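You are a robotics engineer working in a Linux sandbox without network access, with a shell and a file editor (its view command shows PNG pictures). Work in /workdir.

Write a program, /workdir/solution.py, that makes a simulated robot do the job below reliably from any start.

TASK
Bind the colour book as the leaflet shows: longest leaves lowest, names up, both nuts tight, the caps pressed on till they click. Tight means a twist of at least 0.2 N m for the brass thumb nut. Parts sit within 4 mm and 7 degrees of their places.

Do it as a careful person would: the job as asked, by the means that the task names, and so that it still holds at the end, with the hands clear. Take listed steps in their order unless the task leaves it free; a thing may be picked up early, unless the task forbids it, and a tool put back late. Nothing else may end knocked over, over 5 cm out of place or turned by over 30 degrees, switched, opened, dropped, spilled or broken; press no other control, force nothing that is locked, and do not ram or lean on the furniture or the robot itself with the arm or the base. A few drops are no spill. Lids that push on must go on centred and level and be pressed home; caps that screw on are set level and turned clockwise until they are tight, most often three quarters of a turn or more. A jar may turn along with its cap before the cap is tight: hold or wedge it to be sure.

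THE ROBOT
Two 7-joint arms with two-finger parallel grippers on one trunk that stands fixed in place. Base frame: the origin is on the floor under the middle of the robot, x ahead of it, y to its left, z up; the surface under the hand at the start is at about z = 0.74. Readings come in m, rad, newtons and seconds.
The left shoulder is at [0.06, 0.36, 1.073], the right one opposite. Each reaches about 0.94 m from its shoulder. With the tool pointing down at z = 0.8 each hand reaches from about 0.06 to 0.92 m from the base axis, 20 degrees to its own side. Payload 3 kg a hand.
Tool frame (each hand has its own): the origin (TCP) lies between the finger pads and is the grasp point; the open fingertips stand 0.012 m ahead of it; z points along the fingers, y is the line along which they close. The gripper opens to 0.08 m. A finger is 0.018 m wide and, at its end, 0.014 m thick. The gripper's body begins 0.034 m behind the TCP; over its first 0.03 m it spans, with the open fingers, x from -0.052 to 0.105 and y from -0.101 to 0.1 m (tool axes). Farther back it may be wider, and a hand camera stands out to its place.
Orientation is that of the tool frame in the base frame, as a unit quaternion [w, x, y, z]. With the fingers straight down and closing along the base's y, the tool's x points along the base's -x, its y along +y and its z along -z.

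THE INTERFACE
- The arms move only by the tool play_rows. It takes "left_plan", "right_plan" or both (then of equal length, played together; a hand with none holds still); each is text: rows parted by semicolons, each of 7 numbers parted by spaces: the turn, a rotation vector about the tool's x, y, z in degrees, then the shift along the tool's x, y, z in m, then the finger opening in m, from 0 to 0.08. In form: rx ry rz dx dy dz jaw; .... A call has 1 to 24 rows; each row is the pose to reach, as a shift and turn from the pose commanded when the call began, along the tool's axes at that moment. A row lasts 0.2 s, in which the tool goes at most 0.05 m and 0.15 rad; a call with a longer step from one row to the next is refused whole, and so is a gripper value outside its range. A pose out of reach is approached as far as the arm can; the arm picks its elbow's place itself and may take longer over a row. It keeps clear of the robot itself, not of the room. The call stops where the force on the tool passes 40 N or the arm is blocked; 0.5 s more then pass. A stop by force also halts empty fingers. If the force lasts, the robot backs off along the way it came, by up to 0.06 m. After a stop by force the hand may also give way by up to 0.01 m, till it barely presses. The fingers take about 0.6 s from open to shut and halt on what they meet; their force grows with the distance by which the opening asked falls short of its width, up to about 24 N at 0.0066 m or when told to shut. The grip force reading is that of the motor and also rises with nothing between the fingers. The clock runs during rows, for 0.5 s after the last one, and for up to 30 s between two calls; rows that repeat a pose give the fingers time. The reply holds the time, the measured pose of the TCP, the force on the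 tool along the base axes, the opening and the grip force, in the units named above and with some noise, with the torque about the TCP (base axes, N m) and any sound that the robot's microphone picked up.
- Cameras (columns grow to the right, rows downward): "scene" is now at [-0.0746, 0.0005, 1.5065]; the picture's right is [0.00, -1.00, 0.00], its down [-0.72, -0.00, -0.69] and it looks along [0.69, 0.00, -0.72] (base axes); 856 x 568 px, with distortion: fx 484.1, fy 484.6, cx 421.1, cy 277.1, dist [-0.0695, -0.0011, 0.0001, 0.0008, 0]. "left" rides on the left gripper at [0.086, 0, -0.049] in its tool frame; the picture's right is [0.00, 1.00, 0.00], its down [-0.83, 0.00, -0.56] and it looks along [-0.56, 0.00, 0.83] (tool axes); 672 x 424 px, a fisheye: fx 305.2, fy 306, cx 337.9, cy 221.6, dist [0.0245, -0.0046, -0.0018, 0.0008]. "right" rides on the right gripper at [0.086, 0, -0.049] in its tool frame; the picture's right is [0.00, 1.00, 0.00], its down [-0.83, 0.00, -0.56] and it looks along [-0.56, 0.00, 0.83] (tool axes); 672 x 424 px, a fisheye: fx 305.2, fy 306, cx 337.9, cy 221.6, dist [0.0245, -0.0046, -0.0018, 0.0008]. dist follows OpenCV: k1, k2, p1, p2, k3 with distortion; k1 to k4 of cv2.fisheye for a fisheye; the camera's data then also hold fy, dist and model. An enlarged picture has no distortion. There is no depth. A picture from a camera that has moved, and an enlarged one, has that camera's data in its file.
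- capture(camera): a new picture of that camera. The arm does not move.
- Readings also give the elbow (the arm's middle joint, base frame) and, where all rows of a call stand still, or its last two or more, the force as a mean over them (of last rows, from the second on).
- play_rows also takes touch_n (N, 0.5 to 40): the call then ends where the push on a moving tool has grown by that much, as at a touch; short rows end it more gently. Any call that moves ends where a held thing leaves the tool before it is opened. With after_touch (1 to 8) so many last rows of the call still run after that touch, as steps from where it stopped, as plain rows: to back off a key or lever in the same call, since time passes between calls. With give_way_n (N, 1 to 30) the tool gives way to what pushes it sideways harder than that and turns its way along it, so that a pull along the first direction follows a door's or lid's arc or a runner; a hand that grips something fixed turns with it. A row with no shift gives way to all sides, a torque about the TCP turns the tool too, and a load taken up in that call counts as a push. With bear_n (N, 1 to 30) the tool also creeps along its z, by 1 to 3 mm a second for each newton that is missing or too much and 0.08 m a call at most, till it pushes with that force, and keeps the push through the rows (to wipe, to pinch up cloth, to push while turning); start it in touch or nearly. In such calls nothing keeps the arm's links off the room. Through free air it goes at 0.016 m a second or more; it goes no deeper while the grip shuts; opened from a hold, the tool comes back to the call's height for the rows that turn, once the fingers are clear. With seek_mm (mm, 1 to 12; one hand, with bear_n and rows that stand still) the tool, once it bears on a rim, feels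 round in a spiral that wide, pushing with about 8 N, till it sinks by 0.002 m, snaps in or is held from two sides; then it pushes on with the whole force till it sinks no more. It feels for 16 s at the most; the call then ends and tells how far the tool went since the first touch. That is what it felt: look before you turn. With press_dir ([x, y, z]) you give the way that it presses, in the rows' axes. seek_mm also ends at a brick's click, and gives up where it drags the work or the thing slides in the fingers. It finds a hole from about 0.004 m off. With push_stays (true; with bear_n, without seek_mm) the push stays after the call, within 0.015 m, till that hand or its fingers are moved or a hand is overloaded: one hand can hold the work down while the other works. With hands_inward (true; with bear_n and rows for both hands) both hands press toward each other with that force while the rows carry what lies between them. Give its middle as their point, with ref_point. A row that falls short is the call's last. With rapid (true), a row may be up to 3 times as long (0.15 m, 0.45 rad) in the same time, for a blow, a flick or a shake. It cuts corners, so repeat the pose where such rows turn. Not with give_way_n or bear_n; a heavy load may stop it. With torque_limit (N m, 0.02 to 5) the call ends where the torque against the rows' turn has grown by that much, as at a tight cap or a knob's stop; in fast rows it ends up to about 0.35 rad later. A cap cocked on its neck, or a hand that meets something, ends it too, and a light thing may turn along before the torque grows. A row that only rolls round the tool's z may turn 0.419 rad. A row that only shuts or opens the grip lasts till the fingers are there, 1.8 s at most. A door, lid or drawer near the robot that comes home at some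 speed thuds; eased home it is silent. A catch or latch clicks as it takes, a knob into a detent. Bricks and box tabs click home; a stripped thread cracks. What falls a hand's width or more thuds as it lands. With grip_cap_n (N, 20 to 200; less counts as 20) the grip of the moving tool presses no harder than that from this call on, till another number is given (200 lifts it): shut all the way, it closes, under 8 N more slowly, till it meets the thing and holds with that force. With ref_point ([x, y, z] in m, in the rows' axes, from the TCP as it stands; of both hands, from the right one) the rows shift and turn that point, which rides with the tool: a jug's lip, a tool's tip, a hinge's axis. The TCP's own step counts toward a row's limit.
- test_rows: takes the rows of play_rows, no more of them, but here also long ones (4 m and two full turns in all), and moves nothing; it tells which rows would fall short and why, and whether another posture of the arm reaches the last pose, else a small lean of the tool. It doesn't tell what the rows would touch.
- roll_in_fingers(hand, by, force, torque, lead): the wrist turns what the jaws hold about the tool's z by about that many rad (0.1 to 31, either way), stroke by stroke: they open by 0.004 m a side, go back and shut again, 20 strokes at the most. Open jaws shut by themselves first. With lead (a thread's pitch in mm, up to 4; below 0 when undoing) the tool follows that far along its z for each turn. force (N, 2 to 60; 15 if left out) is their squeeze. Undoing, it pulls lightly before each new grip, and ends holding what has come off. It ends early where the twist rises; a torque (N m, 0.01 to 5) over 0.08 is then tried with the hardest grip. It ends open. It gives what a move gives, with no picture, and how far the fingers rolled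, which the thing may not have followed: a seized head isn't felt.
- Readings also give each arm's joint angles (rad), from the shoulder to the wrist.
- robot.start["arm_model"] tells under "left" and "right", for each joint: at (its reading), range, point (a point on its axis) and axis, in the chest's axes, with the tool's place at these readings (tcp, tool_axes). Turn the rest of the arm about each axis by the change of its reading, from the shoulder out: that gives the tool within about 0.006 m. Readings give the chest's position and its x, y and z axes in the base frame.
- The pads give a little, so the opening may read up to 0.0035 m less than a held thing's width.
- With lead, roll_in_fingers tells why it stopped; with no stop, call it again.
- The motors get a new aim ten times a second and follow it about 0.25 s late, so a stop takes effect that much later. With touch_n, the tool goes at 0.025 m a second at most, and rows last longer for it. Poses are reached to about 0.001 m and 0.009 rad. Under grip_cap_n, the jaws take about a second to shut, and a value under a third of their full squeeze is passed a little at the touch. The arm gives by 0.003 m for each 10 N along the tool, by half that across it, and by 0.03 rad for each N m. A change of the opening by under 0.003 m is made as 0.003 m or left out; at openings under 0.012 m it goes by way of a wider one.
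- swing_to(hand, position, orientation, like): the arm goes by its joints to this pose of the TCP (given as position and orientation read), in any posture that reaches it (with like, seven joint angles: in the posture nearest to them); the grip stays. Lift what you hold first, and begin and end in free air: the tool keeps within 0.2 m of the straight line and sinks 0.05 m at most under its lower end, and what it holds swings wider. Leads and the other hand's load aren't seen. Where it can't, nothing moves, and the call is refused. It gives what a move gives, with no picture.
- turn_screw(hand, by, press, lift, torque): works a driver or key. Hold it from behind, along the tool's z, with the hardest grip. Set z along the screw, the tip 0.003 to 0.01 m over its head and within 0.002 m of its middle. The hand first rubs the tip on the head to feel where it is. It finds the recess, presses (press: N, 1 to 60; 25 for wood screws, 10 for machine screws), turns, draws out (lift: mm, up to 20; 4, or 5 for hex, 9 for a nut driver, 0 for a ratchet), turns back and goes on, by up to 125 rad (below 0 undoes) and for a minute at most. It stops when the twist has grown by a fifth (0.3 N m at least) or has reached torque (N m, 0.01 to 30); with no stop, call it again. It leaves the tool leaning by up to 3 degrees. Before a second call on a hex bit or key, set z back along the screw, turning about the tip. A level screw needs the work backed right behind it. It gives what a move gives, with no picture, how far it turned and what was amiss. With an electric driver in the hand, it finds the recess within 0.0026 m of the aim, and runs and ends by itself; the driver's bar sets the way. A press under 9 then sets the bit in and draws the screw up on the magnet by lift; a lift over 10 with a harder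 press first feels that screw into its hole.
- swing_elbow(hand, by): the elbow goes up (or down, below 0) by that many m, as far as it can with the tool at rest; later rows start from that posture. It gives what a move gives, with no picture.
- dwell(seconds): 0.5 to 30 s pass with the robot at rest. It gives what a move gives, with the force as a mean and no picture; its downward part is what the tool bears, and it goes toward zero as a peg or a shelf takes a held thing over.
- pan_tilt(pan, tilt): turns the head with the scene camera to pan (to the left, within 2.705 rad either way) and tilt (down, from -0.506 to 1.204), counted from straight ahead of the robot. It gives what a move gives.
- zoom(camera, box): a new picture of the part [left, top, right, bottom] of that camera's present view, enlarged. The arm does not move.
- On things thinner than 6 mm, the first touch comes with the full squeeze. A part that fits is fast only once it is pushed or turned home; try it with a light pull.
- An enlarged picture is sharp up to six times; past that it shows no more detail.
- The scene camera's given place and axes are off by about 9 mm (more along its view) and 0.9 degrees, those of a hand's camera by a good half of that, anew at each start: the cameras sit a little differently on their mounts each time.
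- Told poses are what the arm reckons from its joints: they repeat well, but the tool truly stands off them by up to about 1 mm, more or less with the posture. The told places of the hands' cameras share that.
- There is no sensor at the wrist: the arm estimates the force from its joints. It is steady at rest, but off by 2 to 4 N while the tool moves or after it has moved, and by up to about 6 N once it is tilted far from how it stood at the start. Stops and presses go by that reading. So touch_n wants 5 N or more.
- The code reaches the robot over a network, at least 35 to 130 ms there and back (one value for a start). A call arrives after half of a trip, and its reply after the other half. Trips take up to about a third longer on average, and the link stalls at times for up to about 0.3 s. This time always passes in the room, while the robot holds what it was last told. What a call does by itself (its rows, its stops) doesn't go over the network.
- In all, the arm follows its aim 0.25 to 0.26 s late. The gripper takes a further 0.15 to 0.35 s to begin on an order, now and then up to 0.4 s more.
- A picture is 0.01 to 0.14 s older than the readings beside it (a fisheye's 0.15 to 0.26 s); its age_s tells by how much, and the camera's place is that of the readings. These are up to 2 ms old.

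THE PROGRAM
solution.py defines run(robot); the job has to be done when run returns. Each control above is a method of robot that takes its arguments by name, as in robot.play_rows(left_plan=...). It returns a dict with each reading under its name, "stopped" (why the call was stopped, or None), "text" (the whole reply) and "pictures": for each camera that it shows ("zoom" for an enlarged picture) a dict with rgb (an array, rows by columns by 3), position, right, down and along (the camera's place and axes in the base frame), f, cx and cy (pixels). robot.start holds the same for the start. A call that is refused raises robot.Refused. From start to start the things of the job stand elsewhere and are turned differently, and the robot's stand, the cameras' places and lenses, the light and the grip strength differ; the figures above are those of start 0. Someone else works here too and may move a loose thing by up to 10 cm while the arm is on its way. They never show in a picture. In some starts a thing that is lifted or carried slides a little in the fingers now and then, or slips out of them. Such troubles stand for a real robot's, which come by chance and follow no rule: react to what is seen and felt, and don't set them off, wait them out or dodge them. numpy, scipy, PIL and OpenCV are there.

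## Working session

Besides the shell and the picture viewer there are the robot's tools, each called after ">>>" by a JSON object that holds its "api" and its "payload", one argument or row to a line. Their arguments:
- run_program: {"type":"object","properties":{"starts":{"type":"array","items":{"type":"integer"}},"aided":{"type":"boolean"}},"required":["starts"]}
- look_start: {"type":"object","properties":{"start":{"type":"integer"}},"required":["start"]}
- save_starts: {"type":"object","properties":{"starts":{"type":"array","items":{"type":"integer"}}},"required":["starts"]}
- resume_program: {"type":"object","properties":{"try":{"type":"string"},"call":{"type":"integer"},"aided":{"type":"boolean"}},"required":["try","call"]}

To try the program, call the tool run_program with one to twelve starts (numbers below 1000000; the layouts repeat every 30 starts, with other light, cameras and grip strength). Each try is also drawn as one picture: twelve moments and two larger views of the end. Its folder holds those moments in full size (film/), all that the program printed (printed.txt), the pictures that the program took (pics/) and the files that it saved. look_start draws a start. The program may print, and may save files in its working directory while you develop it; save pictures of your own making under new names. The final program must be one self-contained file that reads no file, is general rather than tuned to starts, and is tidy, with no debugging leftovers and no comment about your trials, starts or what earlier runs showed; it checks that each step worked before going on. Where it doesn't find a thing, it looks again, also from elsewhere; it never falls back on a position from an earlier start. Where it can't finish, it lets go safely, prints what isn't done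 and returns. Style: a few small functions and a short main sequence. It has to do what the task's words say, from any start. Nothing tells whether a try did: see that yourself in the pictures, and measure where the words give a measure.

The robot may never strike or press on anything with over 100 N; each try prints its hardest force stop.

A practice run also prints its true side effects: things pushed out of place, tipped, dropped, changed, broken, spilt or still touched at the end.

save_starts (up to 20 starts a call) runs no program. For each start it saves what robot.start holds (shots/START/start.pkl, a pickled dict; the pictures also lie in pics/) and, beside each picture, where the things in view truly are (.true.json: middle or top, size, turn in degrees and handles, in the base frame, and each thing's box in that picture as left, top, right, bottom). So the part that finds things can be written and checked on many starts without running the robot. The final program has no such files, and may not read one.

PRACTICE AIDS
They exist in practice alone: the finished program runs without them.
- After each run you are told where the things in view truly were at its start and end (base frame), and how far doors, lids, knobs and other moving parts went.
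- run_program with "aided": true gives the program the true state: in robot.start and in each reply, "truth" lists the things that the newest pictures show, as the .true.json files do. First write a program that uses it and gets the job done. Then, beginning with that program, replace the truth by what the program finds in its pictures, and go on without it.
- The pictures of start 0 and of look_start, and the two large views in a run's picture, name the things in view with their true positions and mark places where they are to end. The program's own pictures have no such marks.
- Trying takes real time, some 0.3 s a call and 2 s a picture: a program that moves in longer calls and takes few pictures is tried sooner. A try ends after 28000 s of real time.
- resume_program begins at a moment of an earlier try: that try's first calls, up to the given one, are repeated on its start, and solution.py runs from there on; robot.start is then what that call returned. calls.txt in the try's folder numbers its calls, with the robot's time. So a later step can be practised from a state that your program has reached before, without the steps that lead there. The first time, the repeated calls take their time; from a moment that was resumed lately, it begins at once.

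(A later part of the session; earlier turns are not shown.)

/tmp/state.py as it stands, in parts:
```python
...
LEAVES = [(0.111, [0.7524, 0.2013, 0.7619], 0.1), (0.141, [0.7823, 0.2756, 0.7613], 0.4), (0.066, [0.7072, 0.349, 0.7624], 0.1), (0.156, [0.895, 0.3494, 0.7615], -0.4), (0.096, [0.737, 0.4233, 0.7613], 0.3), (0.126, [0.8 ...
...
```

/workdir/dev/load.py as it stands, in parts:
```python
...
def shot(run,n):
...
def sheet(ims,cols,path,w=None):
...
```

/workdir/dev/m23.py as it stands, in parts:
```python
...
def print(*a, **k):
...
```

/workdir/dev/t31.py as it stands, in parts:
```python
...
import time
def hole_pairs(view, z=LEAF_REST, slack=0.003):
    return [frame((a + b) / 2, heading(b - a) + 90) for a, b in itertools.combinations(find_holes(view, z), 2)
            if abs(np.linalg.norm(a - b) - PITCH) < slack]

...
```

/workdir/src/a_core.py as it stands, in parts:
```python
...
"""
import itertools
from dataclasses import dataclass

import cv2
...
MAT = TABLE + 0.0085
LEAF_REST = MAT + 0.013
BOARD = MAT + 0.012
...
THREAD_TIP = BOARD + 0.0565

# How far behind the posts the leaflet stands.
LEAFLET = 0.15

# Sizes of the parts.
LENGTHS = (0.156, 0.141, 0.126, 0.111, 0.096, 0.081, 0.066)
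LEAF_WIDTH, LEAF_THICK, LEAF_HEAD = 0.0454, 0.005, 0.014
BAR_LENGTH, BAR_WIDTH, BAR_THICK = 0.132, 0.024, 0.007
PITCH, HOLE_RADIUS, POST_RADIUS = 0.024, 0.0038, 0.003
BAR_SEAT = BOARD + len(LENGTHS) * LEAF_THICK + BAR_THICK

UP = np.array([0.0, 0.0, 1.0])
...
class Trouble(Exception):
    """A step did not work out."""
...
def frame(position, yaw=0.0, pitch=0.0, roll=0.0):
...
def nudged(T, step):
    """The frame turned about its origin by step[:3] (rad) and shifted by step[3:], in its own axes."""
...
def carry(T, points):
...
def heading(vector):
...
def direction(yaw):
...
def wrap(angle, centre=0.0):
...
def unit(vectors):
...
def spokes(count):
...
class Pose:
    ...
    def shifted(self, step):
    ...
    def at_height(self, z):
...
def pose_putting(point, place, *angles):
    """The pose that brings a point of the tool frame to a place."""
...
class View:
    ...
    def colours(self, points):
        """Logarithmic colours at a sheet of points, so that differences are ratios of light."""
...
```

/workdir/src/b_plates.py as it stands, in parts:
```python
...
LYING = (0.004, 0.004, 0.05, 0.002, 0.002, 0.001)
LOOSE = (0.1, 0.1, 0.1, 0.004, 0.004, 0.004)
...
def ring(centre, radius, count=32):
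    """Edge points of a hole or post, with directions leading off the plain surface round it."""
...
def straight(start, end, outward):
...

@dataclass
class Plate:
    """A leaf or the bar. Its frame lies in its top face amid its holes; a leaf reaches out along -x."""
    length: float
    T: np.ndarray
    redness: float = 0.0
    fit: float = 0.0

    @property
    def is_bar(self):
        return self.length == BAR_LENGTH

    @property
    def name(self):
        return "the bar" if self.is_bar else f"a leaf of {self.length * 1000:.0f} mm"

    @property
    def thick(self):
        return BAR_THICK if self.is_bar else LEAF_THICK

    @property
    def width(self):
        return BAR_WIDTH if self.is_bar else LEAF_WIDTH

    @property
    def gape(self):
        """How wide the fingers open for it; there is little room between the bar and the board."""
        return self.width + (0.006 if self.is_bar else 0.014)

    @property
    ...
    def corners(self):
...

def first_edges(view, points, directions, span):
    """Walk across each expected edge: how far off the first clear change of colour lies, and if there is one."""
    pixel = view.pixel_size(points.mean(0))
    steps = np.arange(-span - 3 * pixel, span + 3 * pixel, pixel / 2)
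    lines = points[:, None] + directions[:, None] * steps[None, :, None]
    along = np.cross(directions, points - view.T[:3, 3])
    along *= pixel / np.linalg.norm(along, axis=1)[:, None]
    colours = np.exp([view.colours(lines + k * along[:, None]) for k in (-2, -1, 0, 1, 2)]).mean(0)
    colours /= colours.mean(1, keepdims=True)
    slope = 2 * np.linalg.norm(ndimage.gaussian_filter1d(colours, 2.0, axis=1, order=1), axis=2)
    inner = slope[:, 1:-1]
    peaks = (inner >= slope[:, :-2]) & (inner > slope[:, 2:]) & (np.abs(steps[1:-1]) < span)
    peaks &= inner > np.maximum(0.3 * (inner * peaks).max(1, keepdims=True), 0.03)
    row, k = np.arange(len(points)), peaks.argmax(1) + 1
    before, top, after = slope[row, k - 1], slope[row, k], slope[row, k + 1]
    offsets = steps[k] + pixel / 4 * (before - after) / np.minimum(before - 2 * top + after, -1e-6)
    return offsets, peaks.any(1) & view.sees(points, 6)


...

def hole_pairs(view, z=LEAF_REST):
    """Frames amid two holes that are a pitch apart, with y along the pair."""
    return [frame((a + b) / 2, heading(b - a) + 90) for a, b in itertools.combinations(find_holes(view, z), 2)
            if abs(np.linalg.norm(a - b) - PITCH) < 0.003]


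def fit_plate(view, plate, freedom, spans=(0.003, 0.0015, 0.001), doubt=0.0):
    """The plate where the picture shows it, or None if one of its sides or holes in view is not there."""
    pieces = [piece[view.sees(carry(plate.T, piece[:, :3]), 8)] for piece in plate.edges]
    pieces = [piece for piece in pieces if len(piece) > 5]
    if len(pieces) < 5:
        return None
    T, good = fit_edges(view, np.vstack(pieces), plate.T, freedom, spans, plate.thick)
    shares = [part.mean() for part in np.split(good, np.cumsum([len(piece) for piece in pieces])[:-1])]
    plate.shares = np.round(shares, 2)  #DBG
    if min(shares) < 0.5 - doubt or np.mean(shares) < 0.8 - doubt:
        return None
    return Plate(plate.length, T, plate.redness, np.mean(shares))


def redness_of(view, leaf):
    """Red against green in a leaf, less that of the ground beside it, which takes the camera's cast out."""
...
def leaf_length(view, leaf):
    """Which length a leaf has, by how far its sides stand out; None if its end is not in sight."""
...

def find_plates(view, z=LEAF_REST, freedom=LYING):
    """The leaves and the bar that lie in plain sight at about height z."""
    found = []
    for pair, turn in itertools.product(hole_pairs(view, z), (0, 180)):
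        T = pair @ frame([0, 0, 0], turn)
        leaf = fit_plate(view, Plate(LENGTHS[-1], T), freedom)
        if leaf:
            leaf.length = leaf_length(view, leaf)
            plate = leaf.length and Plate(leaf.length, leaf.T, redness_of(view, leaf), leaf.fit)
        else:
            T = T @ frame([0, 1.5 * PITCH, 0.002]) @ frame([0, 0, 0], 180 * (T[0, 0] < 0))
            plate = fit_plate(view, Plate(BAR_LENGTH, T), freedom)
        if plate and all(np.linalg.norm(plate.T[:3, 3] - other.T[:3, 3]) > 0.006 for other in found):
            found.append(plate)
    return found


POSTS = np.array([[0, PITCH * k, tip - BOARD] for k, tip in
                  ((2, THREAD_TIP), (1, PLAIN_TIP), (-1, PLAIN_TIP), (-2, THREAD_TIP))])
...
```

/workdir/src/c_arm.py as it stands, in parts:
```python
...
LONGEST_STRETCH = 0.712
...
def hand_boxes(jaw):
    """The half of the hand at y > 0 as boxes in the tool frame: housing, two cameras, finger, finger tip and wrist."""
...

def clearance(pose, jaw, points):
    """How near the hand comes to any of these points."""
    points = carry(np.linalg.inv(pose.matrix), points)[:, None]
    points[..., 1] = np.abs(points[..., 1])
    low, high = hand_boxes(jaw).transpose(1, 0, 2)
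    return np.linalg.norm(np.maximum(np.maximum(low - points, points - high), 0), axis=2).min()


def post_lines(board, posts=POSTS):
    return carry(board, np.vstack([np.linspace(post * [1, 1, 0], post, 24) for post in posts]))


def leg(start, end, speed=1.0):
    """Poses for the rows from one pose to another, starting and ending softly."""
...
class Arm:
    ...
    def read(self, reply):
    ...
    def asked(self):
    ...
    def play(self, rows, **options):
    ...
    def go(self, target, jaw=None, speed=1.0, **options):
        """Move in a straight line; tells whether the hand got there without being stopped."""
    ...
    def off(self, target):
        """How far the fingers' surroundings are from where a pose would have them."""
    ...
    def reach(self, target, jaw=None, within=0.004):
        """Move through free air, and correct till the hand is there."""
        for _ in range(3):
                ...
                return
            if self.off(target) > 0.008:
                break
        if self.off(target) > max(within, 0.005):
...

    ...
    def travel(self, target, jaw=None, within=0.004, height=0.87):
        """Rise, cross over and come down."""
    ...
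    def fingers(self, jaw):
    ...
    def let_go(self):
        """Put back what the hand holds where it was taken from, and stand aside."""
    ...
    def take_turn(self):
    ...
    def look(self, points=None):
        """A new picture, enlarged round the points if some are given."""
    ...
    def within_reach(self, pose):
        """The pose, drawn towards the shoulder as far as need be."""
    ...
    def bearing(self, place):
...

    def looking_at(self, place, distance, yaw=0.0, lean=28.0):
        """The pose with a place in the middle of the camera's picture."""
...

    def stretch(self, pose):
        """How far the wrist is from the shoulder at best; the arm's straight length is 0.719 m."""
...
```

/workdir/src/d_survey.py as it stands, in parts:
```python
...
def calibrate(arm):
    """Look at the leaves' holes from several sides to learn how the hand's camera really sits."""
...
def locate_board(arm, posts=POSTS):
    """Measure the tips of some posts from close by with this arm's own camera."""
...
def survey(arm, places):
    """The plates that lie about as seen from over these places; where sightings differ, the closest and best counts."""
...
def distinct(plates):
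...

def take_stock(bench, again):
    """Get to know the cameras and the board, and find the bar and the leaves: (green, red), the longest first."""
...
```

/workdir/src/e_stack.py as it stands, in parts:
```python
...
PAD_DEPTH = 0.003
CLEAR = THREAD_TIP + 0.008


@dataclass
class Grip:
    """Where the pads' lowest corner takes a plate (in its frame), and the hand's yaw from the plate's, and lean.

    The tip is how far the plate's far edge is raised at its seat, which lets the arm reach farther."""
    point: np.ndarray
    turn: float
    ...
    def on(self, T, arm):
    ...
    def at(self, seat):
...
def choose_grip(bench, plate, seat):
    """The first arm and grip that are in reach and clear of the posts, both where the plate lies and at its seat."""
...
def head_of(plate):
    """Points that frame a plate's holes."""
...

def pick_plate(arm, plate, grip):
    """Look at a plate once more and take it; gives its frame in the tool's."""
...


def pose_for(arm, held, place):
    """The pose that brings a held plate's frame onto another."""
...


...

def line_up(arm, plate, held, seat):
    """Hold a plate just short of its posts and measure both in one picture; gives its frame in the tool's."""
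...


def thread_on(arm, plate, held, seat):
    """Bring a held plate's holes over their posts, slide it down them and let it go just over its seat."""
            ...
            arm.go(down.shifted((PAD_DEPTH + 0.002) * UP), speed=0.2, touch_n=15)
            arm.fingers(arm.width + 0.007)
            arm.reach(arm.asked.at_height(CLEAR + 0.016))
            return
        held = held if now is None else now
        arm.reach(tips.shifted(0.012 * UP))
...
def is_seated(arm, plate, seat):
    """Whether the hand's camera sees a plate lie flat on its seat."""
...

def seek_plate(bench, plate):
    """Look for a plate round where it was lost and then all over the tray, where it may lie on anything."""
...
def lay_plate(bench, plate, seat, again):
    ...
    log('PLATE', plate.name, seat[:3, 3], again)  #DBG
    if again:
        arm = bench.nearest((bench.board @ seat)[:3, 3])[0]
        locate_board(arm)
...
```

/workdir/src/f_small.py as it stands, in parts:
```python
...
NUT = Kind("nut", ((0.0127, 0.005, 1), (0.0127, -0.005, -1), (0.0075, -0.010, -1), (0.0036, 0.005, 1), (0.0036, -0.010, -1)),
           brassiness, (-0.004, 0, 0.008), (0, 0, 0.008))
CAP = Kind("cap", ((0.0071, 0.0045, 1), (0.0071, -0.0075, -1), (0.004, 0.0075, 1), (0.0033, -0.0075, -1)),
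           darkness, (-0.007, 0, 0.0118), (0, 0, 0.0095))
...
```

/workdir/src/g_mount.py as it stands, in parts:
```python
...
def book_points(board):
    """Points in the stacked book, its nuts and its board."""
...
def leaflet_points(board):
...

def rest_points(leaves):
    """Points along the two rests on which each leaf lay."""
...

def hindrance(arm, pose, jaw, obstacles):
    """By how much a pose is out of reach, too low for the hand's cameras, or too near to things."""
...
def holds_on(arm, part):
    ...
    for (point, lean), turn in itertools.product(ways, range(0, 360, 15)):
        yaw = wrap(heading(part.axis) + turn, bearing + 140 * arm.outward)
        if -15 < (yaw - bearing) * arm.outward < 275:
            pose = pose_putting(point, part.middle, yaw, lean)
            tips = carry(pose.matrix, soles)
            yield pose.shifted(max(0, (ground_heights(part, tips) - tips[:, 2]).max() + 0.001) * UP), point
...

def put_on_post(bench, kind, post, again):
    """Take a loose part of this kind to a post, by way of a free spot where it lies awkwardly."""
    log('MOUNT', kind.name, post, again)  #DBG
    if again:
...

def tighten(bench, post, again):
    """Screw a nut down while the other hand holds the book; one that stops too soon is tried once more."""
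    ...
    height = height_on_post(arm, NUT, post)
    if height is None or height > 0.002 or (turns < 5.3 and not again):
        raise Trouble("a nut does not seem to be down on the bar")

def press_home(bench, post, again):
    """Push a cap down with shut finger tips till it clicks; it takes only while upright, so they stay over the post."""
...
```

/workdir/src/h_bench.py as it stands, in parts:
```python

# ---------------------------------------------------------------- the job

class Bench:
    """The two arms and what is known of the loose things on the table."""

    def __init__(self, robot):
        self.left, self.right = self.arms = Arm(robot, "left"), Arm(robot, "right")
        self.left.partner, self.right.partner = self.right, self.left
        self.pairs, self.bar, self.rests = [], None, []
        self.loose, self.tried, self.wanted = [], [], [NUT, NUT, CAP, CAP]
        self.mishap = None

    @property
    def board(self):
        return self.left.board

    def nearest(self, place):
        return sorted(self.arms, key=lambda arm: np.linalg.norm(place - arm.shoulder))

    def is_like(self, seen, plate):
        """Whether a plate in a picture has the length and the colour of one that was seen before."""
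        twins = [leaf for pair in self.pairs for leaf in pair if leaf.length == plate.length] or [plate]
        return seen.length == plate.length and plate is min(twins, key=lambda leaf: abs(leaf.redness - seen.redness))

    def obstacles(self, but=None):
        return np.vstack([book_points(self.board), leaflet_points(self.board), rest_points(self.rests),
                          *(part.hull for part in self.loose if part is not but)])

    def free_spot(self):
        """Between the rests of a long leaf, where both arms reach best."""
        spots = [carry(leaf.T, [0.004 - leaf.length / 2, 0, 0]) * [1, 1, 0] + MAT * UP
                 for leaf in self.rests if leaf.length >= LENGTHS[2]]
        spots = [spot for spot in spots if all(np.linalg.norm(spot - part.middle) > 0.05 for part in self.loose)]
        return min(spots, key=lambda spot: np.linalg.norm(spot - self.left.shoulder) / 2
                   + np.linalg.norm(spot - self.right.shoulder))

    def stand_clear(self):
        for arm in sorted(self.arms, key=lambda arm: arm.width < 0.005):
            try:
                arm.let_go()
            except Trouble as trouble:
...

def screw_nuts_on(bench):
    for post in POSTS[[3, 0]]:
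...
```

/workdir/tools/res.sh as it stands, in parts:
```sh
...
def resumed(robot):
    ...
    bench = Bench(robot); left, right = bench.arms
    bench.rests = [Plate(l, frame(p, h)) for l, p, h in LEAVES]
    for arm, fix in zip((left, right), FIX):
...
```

```bash
cd /workdir && python3 - <<'E'
p='/workdir/src/b_plates.py'; s=open(p).read()
old=s[s.index('    @property\n    def edges(self):'):s.index('def first_edges')]
new='''    @property
    def top(self):
        """Points all over its top face."""
        return sheet(self.T, self.corners[3], self.corners[1])

    def edges(self, whole=False):
        """Its sides and holes; a leaf's far end, where the name is printed, is left out unless it is asked for."""
        c = self.corners
        sides = [straight(c[k], c[(k + 1) % 4], spokes(4)[k]) for k in range(4) if whole or self.is_bar or k != 2]
        ends = [sides[1][-10:], sides[3][:10]] if whole else []
        return sides + ends + [ring(hole, HOLE_RADIUS) for hole in self.holes]


'''
s=s.replace(old,new)
s=s.replace('''@dataclass
class Plate:''','''def sheet(T, low, high):
    """Points that cover a rectangle in a frame's level plane."""
    x, y = np.meshgrid(*(np.linspace(a, b, int((b - a) / 0.007) + 2) for a, b in zip(low[:2], high[:2])))
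    return carry(T, np.stack([x, y, 0 * x], -1).reshape(-1, 3))


@dataclass(eq=False)
class Plate:''')
s=s.replace('''def hole_pairs(view, z=LEAF_REST):''','''def hole_pairs(view, z=LEAF_REST, slack=0.003):''').replace("- PITCH) < 0.003]","- PITCH) < slack]")
s=s.replace("spans=(0.003, 0.0015, 0.001), doubt=0.0):","spans=(0.003, 0.0015, 0.001), doubt=0.0, whole=False):")
s=s.replace("8)] for piece in plate.edges]\n    pieces = [piece for piece in pieces if len(piece) > 5]\n    if len(pieces) < 5:","8)] for piece in plate.edges(whole)]\n    pieces = [piece for piece in pieces if len(piece) > 5]\n    if len(pieces) < (8 if whole else 5):")
old=s[s.index('def find_plates'):s.index('POSTS = np.array')]
new='''def find_plates(view):
    """The leaves and the bar that lie on their rests in plain sight."""
    found = []
    for pair, turn in itertools.product(hole_pairs(view), (0, 180)):
        T = pair @ frame([0, 0, 0], turn)
        leaf = fit_plate(view, Plate(LENGTHS[-1], T), LYING)
        if leaf:
            leaf.length = leaf_length(view, leaf)
            plate = leaf.length and Plate(leaf.length, leaf.T, redness_of(view, leaf), leaf.fit)
        else:
            T = T @ frame([0, 1.5 * PITCH, 0.002]) @ frame([0, 0, 0], 180 * (T[0, 0] < 0))
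            plate = fit_plate(view, Plate(BAR_LENGTH, T), LYING)
        if plate and all(np.linalg.norm(plate.T[:3, 3] - other.T[:3, 3]) > 0.006 for other in found):
            found.append(plate)
    return found


def fit_askew(view, plate):
    """The whole plate in any slope that keeps it about where it is in the picture, found by chance steps; or None."""
    edges = np.vstack([piece[::len(piece) // 12 + 1] for piece in plate.edges(whole=True)])
    sight, chance = unit(plate.T[:3, 3] - view.T[:3, 3]), np.random.default_rng(0)
    turns, places = Rotation.from_matrix([plate.T[:3, :3]]), plate.T[None, :3, 3]
    for step, spread, kept in ((3, 1, 30), (2.5, 0.3, 20), (2, 0.15, 10), (1.5, 0.08, 5), (1, 0.04, 3), (1, 0.02, 1)):
        picks, noise = np.arange(1500) % len(places), spread * chance.normal(size=(1500, 7))
        noise[:len(places)] = 0
        turns = turns[picks] * Rotation.from_rotvec(noise[:, :3] * [0.4, 0.2, 0.04])
        places = places[picks] + 0.002 * noise[:, 3:6] + 0.015 * noise[:, 6:] * sight
        inner, outer = (view.colours((edges[:, :3] + k * step * edges[:, 3:]) @ turns.inv().as_matrix() + places[:, None])
                        for k in (-0.001, 0.001))
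        odd = inner - np.median(inner, axis=1, keepdims=True)
        plain = np.exp(-np.linalg.norm(odd - 0.7 * odd.mean(2, keepdims=True), axis=2) / 0.25)
        best = np.argsort(-(np.tanh(np.linalg.norm(inner - outer, axis=2) / 0.2) * plain).mean(1))[:kept]
        turns, places = turns[best], places[best]
    T = nudged(frame(places[0]), np.r_[turns[0].as_rotvec(), 0, 0, 0])
    return fit_plate(view, Plate(plate.length, T), LOOSE, (0.002, 0.001, 0.001), doubt=0.05, whole=True)


def shows_name(view, leaf):
    """Whether there is print near a leaf's far end."""
    end = LEAF_HEAD - leaf.length
    x, y = np.meshgrid(np.linspace(end + 0.004, end + 0.012, 12), np.linspace(-0.012, 0.012, 40))
    shade = view.colours(carry(leaf.T, np.stack([x, y, 0 * x], -1))).mean(2)
    leaf.print = np.abs(shade - cv2.GaussianBlur(shade, (0, 0), 4)).mean()  #DBG
    return np.abs(shade - cv2.GaussianBlur(shade, (0, 0), 4)).mean() > 0.03


'''
s=s.replace(old,new)
open(p,'w').write(s)
E
cat > dev/t32.py <<'E'
exec(open('/workdir/dev/load.py').read())
import time
cases = [('055_start1',n,.156) for n in (26,27,35,36)]+[('055_start1',n,.141) for n in (47,48,52,53,64,65,70,71,75)]+[('055_start3',n,.156) for n in (28,29,43,44)]+[('055_start3',n,.141) for n in (62,63,70,71,94,95,99,100,104,105)]
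for run,n,L in cases:
    v=shot(run,n); t=time.time(); res=[]
    if v.picture.get('model')!='fisheye': continue
    mid=carry(v.T,[0,0,(v.T[2,3]-LEAF_REST)/-v.T[2,2]])
    seeds=[T for T in hole_pairs(v,LEAF_REST+.005,.006) if np.linalg.norm(T[:3,3]-mid)<.16]
    for T in seeds:
        for turn in (0,180):
            p=fit_askew(v,Plate(L,T@frame([0,0,0],turn)))
            if p: res.append(p)
    print(run[-1],n,len(seeds),'%.1fs'%(time.time()-t),end=' ')
    for p in res: shows_name(v,p); print('| %.2f'%p.fit,p.T[:3,3],Rotation.from_matrix(p.T[:3,:3]).as_euler('ZYX',degrees=True).round(1),'%.3f'%p.print,end=' ')
    print()
E
python3 dev/t32.py
```

```text
1 26 11 5.3s 
1 27 7 3.3s | 1.00 [0.7753 0.0587 0.7661] [-0.2 -0.3  1.3] 0.329 
1 35 12 5.9s | 1.00 [ 0.8191 -0.2266  0.761 ] [-3.3  1.3 -0.2] 0.014 
1 36 10 4.8s | 0.98 [ 0.8184 -0.2256  0.7648] [-2.7 -0.8 -0.6] 0.026 
1 47 7 3.4s | 0.90 [0.7105 0.1118 0.7416] [-13.9 -24.3  49.5] 0.077 | 1.00 [ 0.738  -0.1259  0.7645] [4.9 0.5 4.4] 0.143 
1 48 5 2.2s | 1.00 [ 0.7374 -0.1254  0.7665] [ 5.3 -1.   4.4] 0.189 
1 52 8 3.8s | 1.00 [ 0.7364 -0.1144  0.7662] [ 8.2 -0.5  4.4] 0.177 
1 53 7 3.1s | 1.00 [ 0.7359 -0.1149  0.7673] [ 8.1 -1.4  4.4] 0.189 
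1 64 11 5.1s | 0.98 [0.7437 0.0608 0.768 ] [ 0.  -1.1  0.3] 0.227 
1 65 15 7.0s | 1.00 [0.7432 0.0612 0.7669] [-0.  -0.4  0.7] 0.256 
1 70 11 5.3s | 0.99 [0.7434 0.0602 0.7659] [ 0.2 -0.4  2.6] 0.227 
1 71 18 8.9s | 0.92 [0.7435 0.061  0.7653] [ 0.4 -1.   1. ] 0.219 | 0.77 [0.493  0.1076 0.7863] [ 68.2 -19.5  16.6] 0.059 
1 75 16 7.6s | 0.87 [0.6247 0.0662 0.7743] [-179.     1.1   -6. ] 0.098 
3 28 11 5.3s | 0.99 [ 0.7659 -0.006   0.7666] [ 0.7 -0.8 -1.9] 0.246 | 0.91 [0.6026 0.128  0.7491] [178.7   3.1  -3.4] 0.088 
3 29 7 3.2s | 1.00 [ 0.7657 -0.0062  0.7654] [ 0.6 -0.3  0.5] 0.285 
3 43 13 5.8s | 0.87 [0.6103 0.1274 0.75  ] [-179.6   -0.8   -7.4] 0.033 
3 44 7 3.3s | 0.99 [ 0.7576 -0.1251  0.7661] [-0.2 -0.6  0.2] 0.274 
3 62 5 2.4s | 1.00 [ 0.7418 -0.1371  0.7684] [-0.2  0.8 -0.1] 0.148 | 0.89 [0.7093 0.0623 0.7375] [-10.6 -20.9  46.2] 0.109 
3 63 9 4.0s | 1.00 [ 0.7416 -0.1368  0.7706] [ 0.1 -0.1 -0.2] 0.197 | 0.88 [ 0.7825 -0.0458  0.7684] [ 0.3  0.7 -2.4] 0.017 
3 71 11 5.1s | 0.88 [ 0.5866 -0.0425  0.7599] [179.4   5.5  -0.7] 0.013 | 0.95 [ 0.7836 -0.0431  0.7692] [0.1 0.5 0.3] 0.200 | 0.89 [ 0.7811 -0.1149  0.7712] [-0.3  0.5  9.1] 0.020 
3 94 6 2.8s | 0.96 [0.7457 0.0168 0.761 ] [-0.2  0.2 27. ] 0.015 
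3 95 11 5.4s | 0.93 [ 0.7801 -0.1118  0.7693] [-0.4  0.1  1.4] 0.014 
3 99 11 5.2s | 0.91 [0.746  0.0171 0.7627] [-0.3 -0.3 27.5] 0.012 | 0.94 [ 0.7823 -0.0435  0.7698] [ 2.9 -0.3 -0.6] 0.163 | 0.90 [ 0.7801 -0.1118  0.7712] [-0.6  0.7  2.7] 0.013 
3 100 14 6.7s | 0.89 [0.7457 0.0171 0.7627] [-0.3 -0.4 27.1] 0.013 
3 104 14 6.7s | 0.97 [0.7459 0.0169 0.762 ] [-0.1 -0.  25.5] 0.013 | 0.96 [ 0.7828 -0.0459  0.7692] [ 2.8  0.1 -0.4] 0.164 | 0.86 [ 0.7761 -0.1061  0.7824] [-1.7  2.1  7.5] 0.206 
3 105 11 5.2s | 0.94 [0.7458 0.0168 0.7617] [-0.   0.1 25.1] 0.013 
```

```bash
cd /workdir && cat > dev/t33.py <<'E'
exec(open('/workdir/dev/load.py').read())
_l=log
log=lambda *a:None
for run in ['053_start0','053_start5','055_start1','055_start3','018_start4','015_start2']:
    out=[]
    for n in (3,14):
        try: v=shot(run,n)
        except Exception: continue
        if v.picture.get('model')!='fisheye': continue
        for p in find_plates(v):
            if not p.is_bar and np.linalg.norm(p.middle-v.T[:3,3])<.24:
                q=fit_askew(v,p)
                if q:
                    shows_name(v,q); r=Plate(q.length,q.T@frame([.016,0,0])); shows_name(v,r)
                    out.append('%d:%.2f/%.3f/%.3f'%(p.length*1e3+.5,q.fit,q.print,r.print))
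                else: out.append('%d:None'%(p.length*1e3+.5))
    print(run,*out)
_fp=fit_plate
def fit_plate(view,plate,*a,**k):
    r=_fp(view,plate,*a,**k); print('   ',plate.T[:3,3],getattr(plate,'shares',None)); return r
for run,n,L,T in [('055_start1',26,.156,frame([.7753,.0587,.766])),('055_start1',75,.141,frame([.7434,.061,.766])),('055_start3',43,.156,frame([.7576,-.125,.766])),('055_start3',95,.141,frame([.7458,.017,.762]))]:
    print(run,n); fit_askew(shot(run,n),Plate(L,T))
E
python3 dev/t33.py
```

```text
053_start0 81:1.00/0.139/0.004 111:1.00/0.133/0.009 156:1.00/0.334/0.011
053_start5 81:1.00/0.189/0.005 111:1.00/0.170/0.019 96:1.00/0.094/0.003 81:1.00/0.083/0.003 156:0.94/0.200/0.009
055_start1 81:1.00/0.162/0.007 111:1.00/0.148/0.012 96:1.00/0.082/0.008 81:1.00/0.077/0.005 126:1.00/0.204/0.034 156:None
055_start3 81:1.00/0.156/0.006 111:1.00/0.134/0.007
018_start4 81:1.00/0.130/0.009 111:1.00/0.138/0.014 81:1.00/0.114/0.006 66:1.00/0.097/0.005 126:1.00/0.177/0.010 156:1.00/0.311/0.025 81:0.88/0.108/0.007
015_start2 81:1.00/0.134/0.005 111:1.00/0.136/0.008 141:0.98/0.210/0.013 156:1.00/0.294/0.014 96:1.00/0.145/0.004 81:1.00/0.102/0.003 81:0.86/0.114/0.003
055_start1 26
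    [0.7761 0.0602 0.7598] [1.   0.99 1.   1.   1.   1.   1.   1.  ]
055_start1 75
    [0.7449 0.0603 0.7642] [1. 1. 1. 1. 1. 1. 1. 1.]
055_start3 43
    [ 0.7586 -0.1257  0.7642] [1.   1.   0.95 1.   1.   1.   1.   1.  ]
055_start3 95
    [0.7454 0.0176 0.766 ] [1.   0.8  1.   0.83 0.3  0.9  1.   1.  ]
```

```bash
cd /workdir && python3 - <<'E'
p='/workdir/src/b_plates.py'; s=open(p).read()
s=s.replace("(0, 0), 4)).mean() > 0.03","(0, 0), 4)).mean() > 0.05")
s=s.replace('''    """A leaf or the bar. Its frame lies in its top face amid its holes; a leaf reaches out along -x."""
    length: float
    T: np.ndarray
    redness: float = 0.0
    fit: float = 0.0
''','''    """A leaf or the bar. Its frame lies in its top face amid its holes; a leaf reaches out along -x.

    Its rest is the frame that it had at first; its seat, once it is on its posts, its frame in the board's."""
    length: float
    T: np.ndarray
    redness: float = 0.0
    fit: float = 0.0
    name_up: bool = True
    rest: np.ndarray = None
    seat: np.ndarray = None
''')
s=s.replace('''    def edges(self, whole=False):''','''    def lies_at(self, T, within):
        return np.abs(carry(self.T, self.corners) - carry(T, self.corners)).max() < within

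    def edges(self, whole=False):''')
open(p,'w').write(s)

p='/workdir/src/c_arm.py'; s=open(p).read()
old=s[s.index('def clearance'):s.index('def post_lines')]
new='''def beside_hand(pose, points):
    """Points in the tool frame, mirrored to the half at y > 0."""
    points = carry(np.linalg.inv(pose.matrix), points)[:, None]
    points[..., 1] = np.abs(points[..., 1])
    return points


def clearance(pose, jaw, points):
    """How near the hand comes to any of these points."""
    points, (low, high) = beside_hand(pose, points), hand_boxes(jaw).transpose(1, 0, 2)
    return np.linalg.norm(np.maximum(np.maximum(low - points, points - high), 0), axis=2).min()


def intrusion(pose, jaw, points):
    """How far short of a pose these points would stop the hand on its way in."""
    points, (low, high) = beside_hand(pose, points), hand_boxes(jaw).transpose(1, 0, 2)
    ahead = ((points > low - 0.0015) & (points < high + 0.0015))[..., :2].all(2)
    return np.max(ahead * (high[:, 2] - points[..., 2]), initial=0)


'''
s=s.replace(old,new)
s=s.replace('''            if self.off(target) > 0.008:
                break''','''            if self.off(target) > 0.008 or np.linalg.norm(self.force) > 12:
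                break''')
s=s.replace('''    def looking_at(self,''','''    def can_turn_to(self, pose):
        return -15 < (pose.yaw - self.bearing(pose.position)) * self.outward < 275

    def looking_at(self,''')
open(p,'w').write(s)

p='/workdir/src/d_survey.py'; s=open(p).read()
old=s[s.index('def take_stock'):]
new='''def sight_plate(bench, plate, spot, distance):
    """Look down on a spot; gives the best match for a plate there that is none of the others, or None."""
    arm = bench.nearest(spot)[0]
    arm.take_turn()
    arm.travel(arm.within_reach(arm.looking_at(spot, distance, lean=22.0)), jaw=0.08)
    view, others = arm.look(), bench.others(plate)
    guesses = [pair @ frame([0, 0, 0], turn) @ frame([0, 1.5 * PITCH * plate.is_bar, 0])
               for pair in hole_pairs(view, LEAF_REST + 0.01, 0.006) for turn in (0, 180)]
    guesses += [plate.T] + [other.T @ frame([0, 0, plate.thick]) for other in others if other.seat is not None][-2:]
    found = [fit_askew(view, Plate(plate.length, T)) for T in guesses if np.linalg.norm(T[:3, 3] - spot) < 0.18]
    log('sight', spot, *[(seen.fit.round(2), seen.T[:3, 3], Rotation.from_matrix(seen.T[:3, :3]).as_euler("ZYX", degrees=True).round(1)) for seen in found if seen])  #DBG
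    found = [seen for seen in found if seen and seen.fit > 0.88 and not any(
        other.length == seen.length and np.linalg.norm(other.middle - seen.middle) < 0.012 for other in others)]
    seen = max(found, key=lambda seen: seen.fit, default=None)
    if seen and seen.is_bar:
        seen.T = seen.T @ frame([0, 0, 0], 180 * (seen.T[0, 0] < 0))
    elif seen:
        seen.redness, seen.name_up = redness_of(view, seen), shows_name(view, seen)
    return seen


def seek_plate(bench, plate, near):
    """Look for a plate near a place and then all over the tray, where it may lie on anything; two views must agree."""
    spots = [carry(bench.board, [x, y, 0]) for x in (-0.15, -0.03) for y in np.linspace(-0.36, 0.36, 7)]
    for spot in [near] + sorted(spots, key=lambda spot: np.linalg.norm(spot - near)):
        first = sight_plate(bench, plate, spot, 0.23)
        second = first and sight_plate(bench, plate, first.middle, 0.175)
        if second and second.lies_at(first.T, 0.012):
            log('sought', plate.name, second.T[:3, 3], Rotation.from_matrix(second.T[:3, :3]).as_euler("ZYX", degrees=True).round(1), second.name_up, getattr(second, 'print', 0))  #DBG
            return second
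    raise Trouble(f"{plate.name} is not to be found")


def take_stock(bench):
    """Get to know the cameras and the board, and find the leaves and the bar."""
    bench.plates, lengths = [], Counter([*LENGTHS, *LENGTHS, BAR_LENGTH])
    for back, sides in ((0.10, (0.15, 0.29)), (0.17, (0.05, 0.22, 0.38))):
        for arm in bench.arms:
            arm.take_turn()
            if not arm.fix.any():
                calibrate(arm)
            if arm.board is None:
                locate_board(arm)
            x, y = arm.board[:2, 3]
            bench.plates = distinct(survey(arm, [(x - back, y + arm.outward * side) for side in sides]) + bench.plates)
        found = Counter(plate.length for plate in bench.plates)
        if found == lengths:
            break
    bench.plates = [plate for plate in bench.plates if found[plate.length] <= lengths[plate.length]]
    for length in (lengths - Counter(plate.length for plate in bench.plates)).elements():
        bench.plates.append(seek_plate(bench, Plate(length, bench.board), bench.board[:3, 3]))
    for plate in bench.plates:
        plate.rest = plate.T
'''
s=s.replace(old,new)
open(p,'w').write(s)
p='/workdir/src/a_core.py'; s=open(p).read()
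s=s.replace("import itertools\n","import itertools\nfrom collections import Counter\n")
open(p,'w').write(s)

p='/workdir/src/e_stack.py'; s=open(p).read()
old=s[s.index('def pick_plate'):s.index('def pose_for')]
new='''def take_plate(arm, plate, grip):
    """Come down on a plate from just above and shut the fingers; gives its frame in the tool's."""
    pose = grip.on(plate.T, arm)
    arm.reach(pose.shifted(0.014 * UP), within=0.002)
    arm.go(pose, touch_n=10)
    if arm.off(pose) > 0.007 or not arm.grip(plate.width - 0.0045, plate.width + 0.0025):
        raise Trouble(f"{plate.name} is not to be gripped")
    held = np.linalg.inv(arm.T) @ plate.T
    held[1, 3] -= carry(held, grip.point)[1]
    return held


def hover(arm, plate, grip):
    arm.take_turn()
    arm.travel(grip.on(plate.T, arm).shifted(0.025 * UP), jaw=plate.gape, height=CLEAR + 0.016)


def pick_plate(arm, plate, grip):
    """Look at a plate once more and take it."""
    hover(arm, plate, grip)
    seen = fit_plate(arm.look(head_of(plate)), plate, LYING, (0.004, 0.002, 0.001))
    if seen is None:
        raise Trouble(f"{plate.name} is no longer where it was")
    log('pick', plate.length, seen.T[:3, 3], heading(seen.T[:, 0]))  #DBG
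    return take_plate(arm, seen, grip)


def release(arm):
    arm.fingers(arm.width + 0.007)
    arm.reach(arm.asked.at_height(CLEAR + 0.016))


'''
s=s.replace(old,new)
s=s.replace('''            arm.fingers(arm.width + 0.007)
            arm.reach(arm.asked.at_height(CLEAR + 0.016))
            return
''','''            return release(arm)
''')
s=s.replace('''def line_up(''','''def carry_low(arm, held, seat):
    """Where there is room, carry a leaf low over the others and round the front of the posts to its stack."""
    y = carry(np.linalg.inv(arm.board), (arm.T @ held)[:3, 3])[1]
    poses = [arm.asked.shifted(0.016 * UP)] + [pose_for(arm, held, arm.board @ frame([-0.028, aside, 0.016]) @ seat)
                                               for aside in (0.11 * np.sign(y) - seat[1, 3], 0)]
    gaps = [clearance(pose, arm.width, post_lines(arm.board)) for pose in leg(*poses[:2], 0.2) + leg(*poses[1:], 0.2)]
    log('carry', round(y, 3), min(gaps).round(4))  #DBG
    if abs(y) > 0.11 and min(gaps) > 0.007:
        for pose in poses:
            arm.reach(pose)


def line_up(''')
old=s[s.index('def seek_plate'):]
new='''def bring_home(bench, plate):
    """Take a stray plate wherever the fingers have most room beside it, and lay it on its rest again."""
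    board, turn = bench.board, 90 * plate.is_bar
    obstacles = np.vstack([post_lines(board), sheet(board, *BOARD_OUTLINE), rest_points(bench.plates),
                           sheet(frame(plate.middle * [1, 1, 0] + MAT * UP), [-0.16, -0.16], [0.16, 0.16]),
                           *(other.top for other in bench.others(plate))])
    ways = []
    for arm, (back, lean), share in itertools.product(
            bench.arms, ((0, 0), (0, 12), (0, 25), (0, 40), (180, 0), (180, -22)), np.linspace(-0.44, 0.44, 9)):
        point = plate.corners.mean(0) + share * plate.length * direction(turn) - (plate.thick + PAD_DEPTH) * UP
        grip = Grip(point, turn + back, lean)
        poses = [grip.on(T, arm) for T in (plate.T, plate.rest)]
        short = [intrusion(pose, plate.gape, obstacles) for pose in poses]
        cost = max(short) + 0.001 * abs(share) + 0.00003 * abs(lean) + 0.001 * bool(back) + sum(
            max(arm.stretch(pose) - LONGEST_STRETCH, 0) * 5 + (not arm.can_turn_to(pose)) for pose in poses)
        cost += 0.003 * sum(np.linalg.norm(poses[0].position - place) < 0.02 for place in bench.fumbled)
        ways.append((cost, arm, Grip(point + np.clip(short[0] - 0.0015, 0, PAD_DEPTH) * UP, turn + back, lean)))
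    _, arm, grip = min(ways, key=lambda way: way[0])
    log('home', arm.side, round(_, 4), grip.point, grip.turn, grip.lean)  #DBG
    bench.fumbled.append(grip.on(plate.T, arm).position)
    hover(arm, plate, grip)
    down = pose_for(arm, take_plate(arm, plate, grip), plate.rest)
    arm.travel(down.shifted(0.014 * UP), height=CLEAR + 0.03)
    arm.go(down.shifted(0.0015 * UP), speed=0.2, touch_n=10)
    release(arm)


def turn_over(bench, leaf):
    """Take a leaf by its far end, hang its head behind its first rest and lever it over that, so that it turns in the pads."""
    arm, grip = bench.nearest(leaf.middle)[0], Grip(np.array([LEAF_HEAD - leaf.length + 0.007, 0, -0.011]), 0.0, 33)
    hover(arm, leaf, grip)
    pivot, poses = carry(take_plate(arm, leaf, grip), grip.point + [0.004, 0, 0.0085]), []
    for slope in np.linspace(109, 7, 18):
        sin, cos = np.sin(np.radians(slope)), np.cos(np.radians(slope))
        lever = leaf.length - 0.011 - min(0.006 / sin, FIRST_REST)
        place = [LEAF_HEAD - FIRST_REST - lever * cos + 0.0025 * sin, 0, lever * sin + 0.0025 * cos - LEAF_THICK]
        poses.append(pose_putting(pivot, carry(leaf.rest, place), heading(leaf.rest[:, 0]) + 180 * arm.outward,
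                                  -19 - 19 * slope / 109))
    start = poses[0].shifted(0.007 * leaf.rest[:3, 0])
    arm.travel(start.shifted(0.012 * UP), within=0.002, height=CLEAR + leaf.length + 0.01)
    arm.go(start, speed=0.2, touch_n=10)
    arm.play([(pose, 0.0) for pose in poses])
    release(arm)


def recover(bench, plate, seat):
    """Find a plate that went astray and get it back on its rest, name up, unless it turns out to be on its seat."""
    arm, near = bench.nearest((bench.board @ seat)[:3, 3])[0], bench.mishap
    locate_board(arm)
    if is_seated(arm, plate, seat):
        plate.seat = seat
        return
    for _ in range(4):
        seen = seek_plate(bench, plate, near)
        plate.T, near = seen.T, carry(plate.rest, plate.corners.mean(0))
        if plate.lies_at(bench.board @ seat, 0.005) and seen.name_up:
            plate.seat = seat
            return
        if not plate.lies_at(plate.rest, 0.006):
            bring_home(bench, plate)
        elif not seen.name_up:
            turn_over(bench, plate)
        else:
            return
    raise Trouble(f"{plate.name} does not get back on its rest")


def lay_plate(bench, plate, seat):
    """Take a plate to its seat, which is given in the board's frame."""
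    log('PLATE', plate.name, seat[:3, 3], bench.mishap)  #DBG
    if bench.mishap is not None:
        recover(bench, plate, seat)
    if plate.seat is None:
        arm, grip = choose_grip(bench, plate, seat)
        held = pick_plate(arm, plate, grip)
        carry_low(arm, held, grip.at(seat))
        thread_on(arm, plate, held, grip.at(seat))
        if not is_seated(arm, plate, seat):
            raise Trouble(f"{plate.name} is not seen on its seat")
        plate.seat = seat
'''
s=s.replace(old,new)
s=s.replace('''CLEAR = THREAD_TIP + 0.008
''','''CLEAR = THREAD_TIP + 0.008


def rest_points(plates):
    """Points along the two rests on which each leaf lay."""
    return np.vstack([carry(leaf.rest, [x, y, -LEAF_THICK]) for leaf in plates if not leaf.is_bar
                      for x in (LEAF_HEAD - FIRST_REST - 0.0035, LEAF_HEAD - leaf.length + 0.012)
                      for y in np.linspace(-0.015, 0.015, 5)])
''')
open(p,'w').write(s)

p='/workdir/src/a_core.py'; s=open(p).read()
s=s.replace('''# How far behind the posts the leaflet stands.
LEAFLET = 0.15
''','''# How far behind the posts the leaflet stands, and how far a leaf's head reaches beyond its first rest.
LEAFLET, FIRST_REST = 0.15, 0.0285
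''').replace("BAR_SEAT = BOARD","BOARD_OUTLINE = ([-0.152, -0.075], [0.026, 0.075])\nBAR_SEAT = BOARD")
open(p,'w').write(s)

p='/workdir/src/g_mount.py'; s=open(p).read()
old=s[s.index('def rest_points'):s.index('def hindrance')]
s=s.replace(old,'')
s=s.replace('''        yaw = wrap(heading(part.axis) + turn, bearing + 140 * arm.outward)
        if -15 < (yaw - bearing) * arm.outward < 275:
            pose = pose_putting(point, part.middle, yaw, lean)
''','''        pose = pose_putting(point, part.middle, wrap(heading(part.axis) + turn, bearing + 140 * arm.outward), lean)
        if arm.can_turn_to(pose):
''')
s=s.replace("def put_on_post(bench, kind, post, again):","def put_on_post(bench, kind, post):").replace("kind.name, post, again)","kind.name, post, bench.mishap)").replace("    if again:\n","    if bench.mishap is not None:\n")
s=s.replace("def tighten(bench, post, again):","def tighten(bench, post):").replace("and not again)","and bench.mishap is None)").replace("def press_home(bench, post, again):","def press_home(bench, post):")
open(p,'w').write(s)

p='/workdir/src/h_bench.py'; s=open(p).read()
old=s[:s.index('def screw_nuts_on')]
new='''

# ---------------------------------------------------------------- the job

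class Bench:
    """The two arms and what is known of the loose things on the table."""

    def __init__(self, robot):
        self.left, self.right = self.arms = Arm(robot, "left"), Arm(robot, "right")
        self.left.partner, self.right.partner = self.right, self.left
        self.plates, self.loose, self.wanted = [], [], [NUT, NUT, CAP, CAP]
        self.mishap, self.fumbled, self.tried = None, [], []

    @property
    def board(self):
        return self.left.board

    def nearest(self, place):
        return sorted(self.arms, key=lambda arm: np.linalg.norm(place - arm.shoulder))

    def others(self, plate):
        """All plates but this one, each where it is thought to be."""
        others = [other for other in self.plates if other is not plate]
        return [other if other.seat is None else Plate(other.length, self.board @ other.seat, seat=other.seat)
                for other in others]

    def obstacles(self, but=None):
        return np.vstack([book_points(self.board), leaflet_points(self.board), rest_points(self.plates),
                          *(part.hull for part in self.loose if part is not but)])

    def free_spot(self):
        """Between the rests of a long leaf, where both arms reach best."""
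        spots = [carry(leaf.rest, [0.004 - leaf.length / 2, 0, 0]) * [1, 1, 0] + MAT * UP
                 for leaf in self.plates if leaf.length in LENGTHS[:3]]
        spots = [spot for spot in spots if all(np.linalg.norm(spot - part.middle) > 0.05 for part in self.loose)]
        return min(spots, key=lambda spot: np.linalg.norm(spot - self.left.shoulder) / 2
                   + np.linalg.norm(spot - self.right.shoulder))

    def stand_clear(self):
        for arm in sorted(self.arms, key=lambda arm: arm.width < 0.005):
            try:
                arm.let_go()
            except Trouble as trouble:
                print(f"While the {arm.side} hand stands clear: {trouble}.")

    def persist(self, step, *arguments):
        """Do a step; after trouble, note where the hand was, let go and have the step look at things afresh."""
        self.mishap, self.fumbled = None, []
        for _ in range(6):
            try:
                return step(self, *arguments)
            except Trouble as trouble:
                print(f"Trouble: {trouble}.")
                log('TROUBLE', trouble)  #DBG
                self.mishap = min((arm.pose for arm in self.arms), key=lambda pose: pose.position[2]).at_height(BOARD).position
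                self.stand_clear()
        raise Trouble("six attempts have failed")


def stack_leaves(bench):
    """The greener leaf of each length goes to the left, the redder to the right."""
    bench.persist(take_stock)
    bench.plates.sort(key=lambda plate: (plate.is_bar, -plate.length, plate.redness))
    for k, leaf in enumerate(bench.plates[:-1]):
        bench.persist(lay_plate, leaf, frame([0, (-1) ** k * 1.5 * PITCH, (k // 2 + 1) * LEAF_THICK]))


def lay_bar(bench):
    bench.persist(lay_plate, bench.plates[-1], frame([0, 0, BAR_SEAT - BOARD]))


'''
s=s.replace(old,new)
open(p,'w').write(s)

p='/workdir/tools/res.sh'; s=open(p).read()
s=s.replace("bench.rests = [Plate(l, frame(p, h)) for l, p, h in LEAVES]","bench.plates = [Plate(l, frame(p, h), rest=frame(p, h)) for l, p, h in LEAVES]")
open(p,'w').write(s)
E
sed -n '/^def sight_plate/,/^def seek_plate/p' src/d_survey.py | head -3; python3 -c "exec(open('dev/load.py').read())" && python3 -m pyflakes <(cat src/*.py) 2>/dev/null | head
```

```text
def sight_plate(bench, plate, spot, distance):
    """Look down on a spot; gives the best match for a plate there that is none of the others, or None."""
    arm = bench.nearest(spot)[0]
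```

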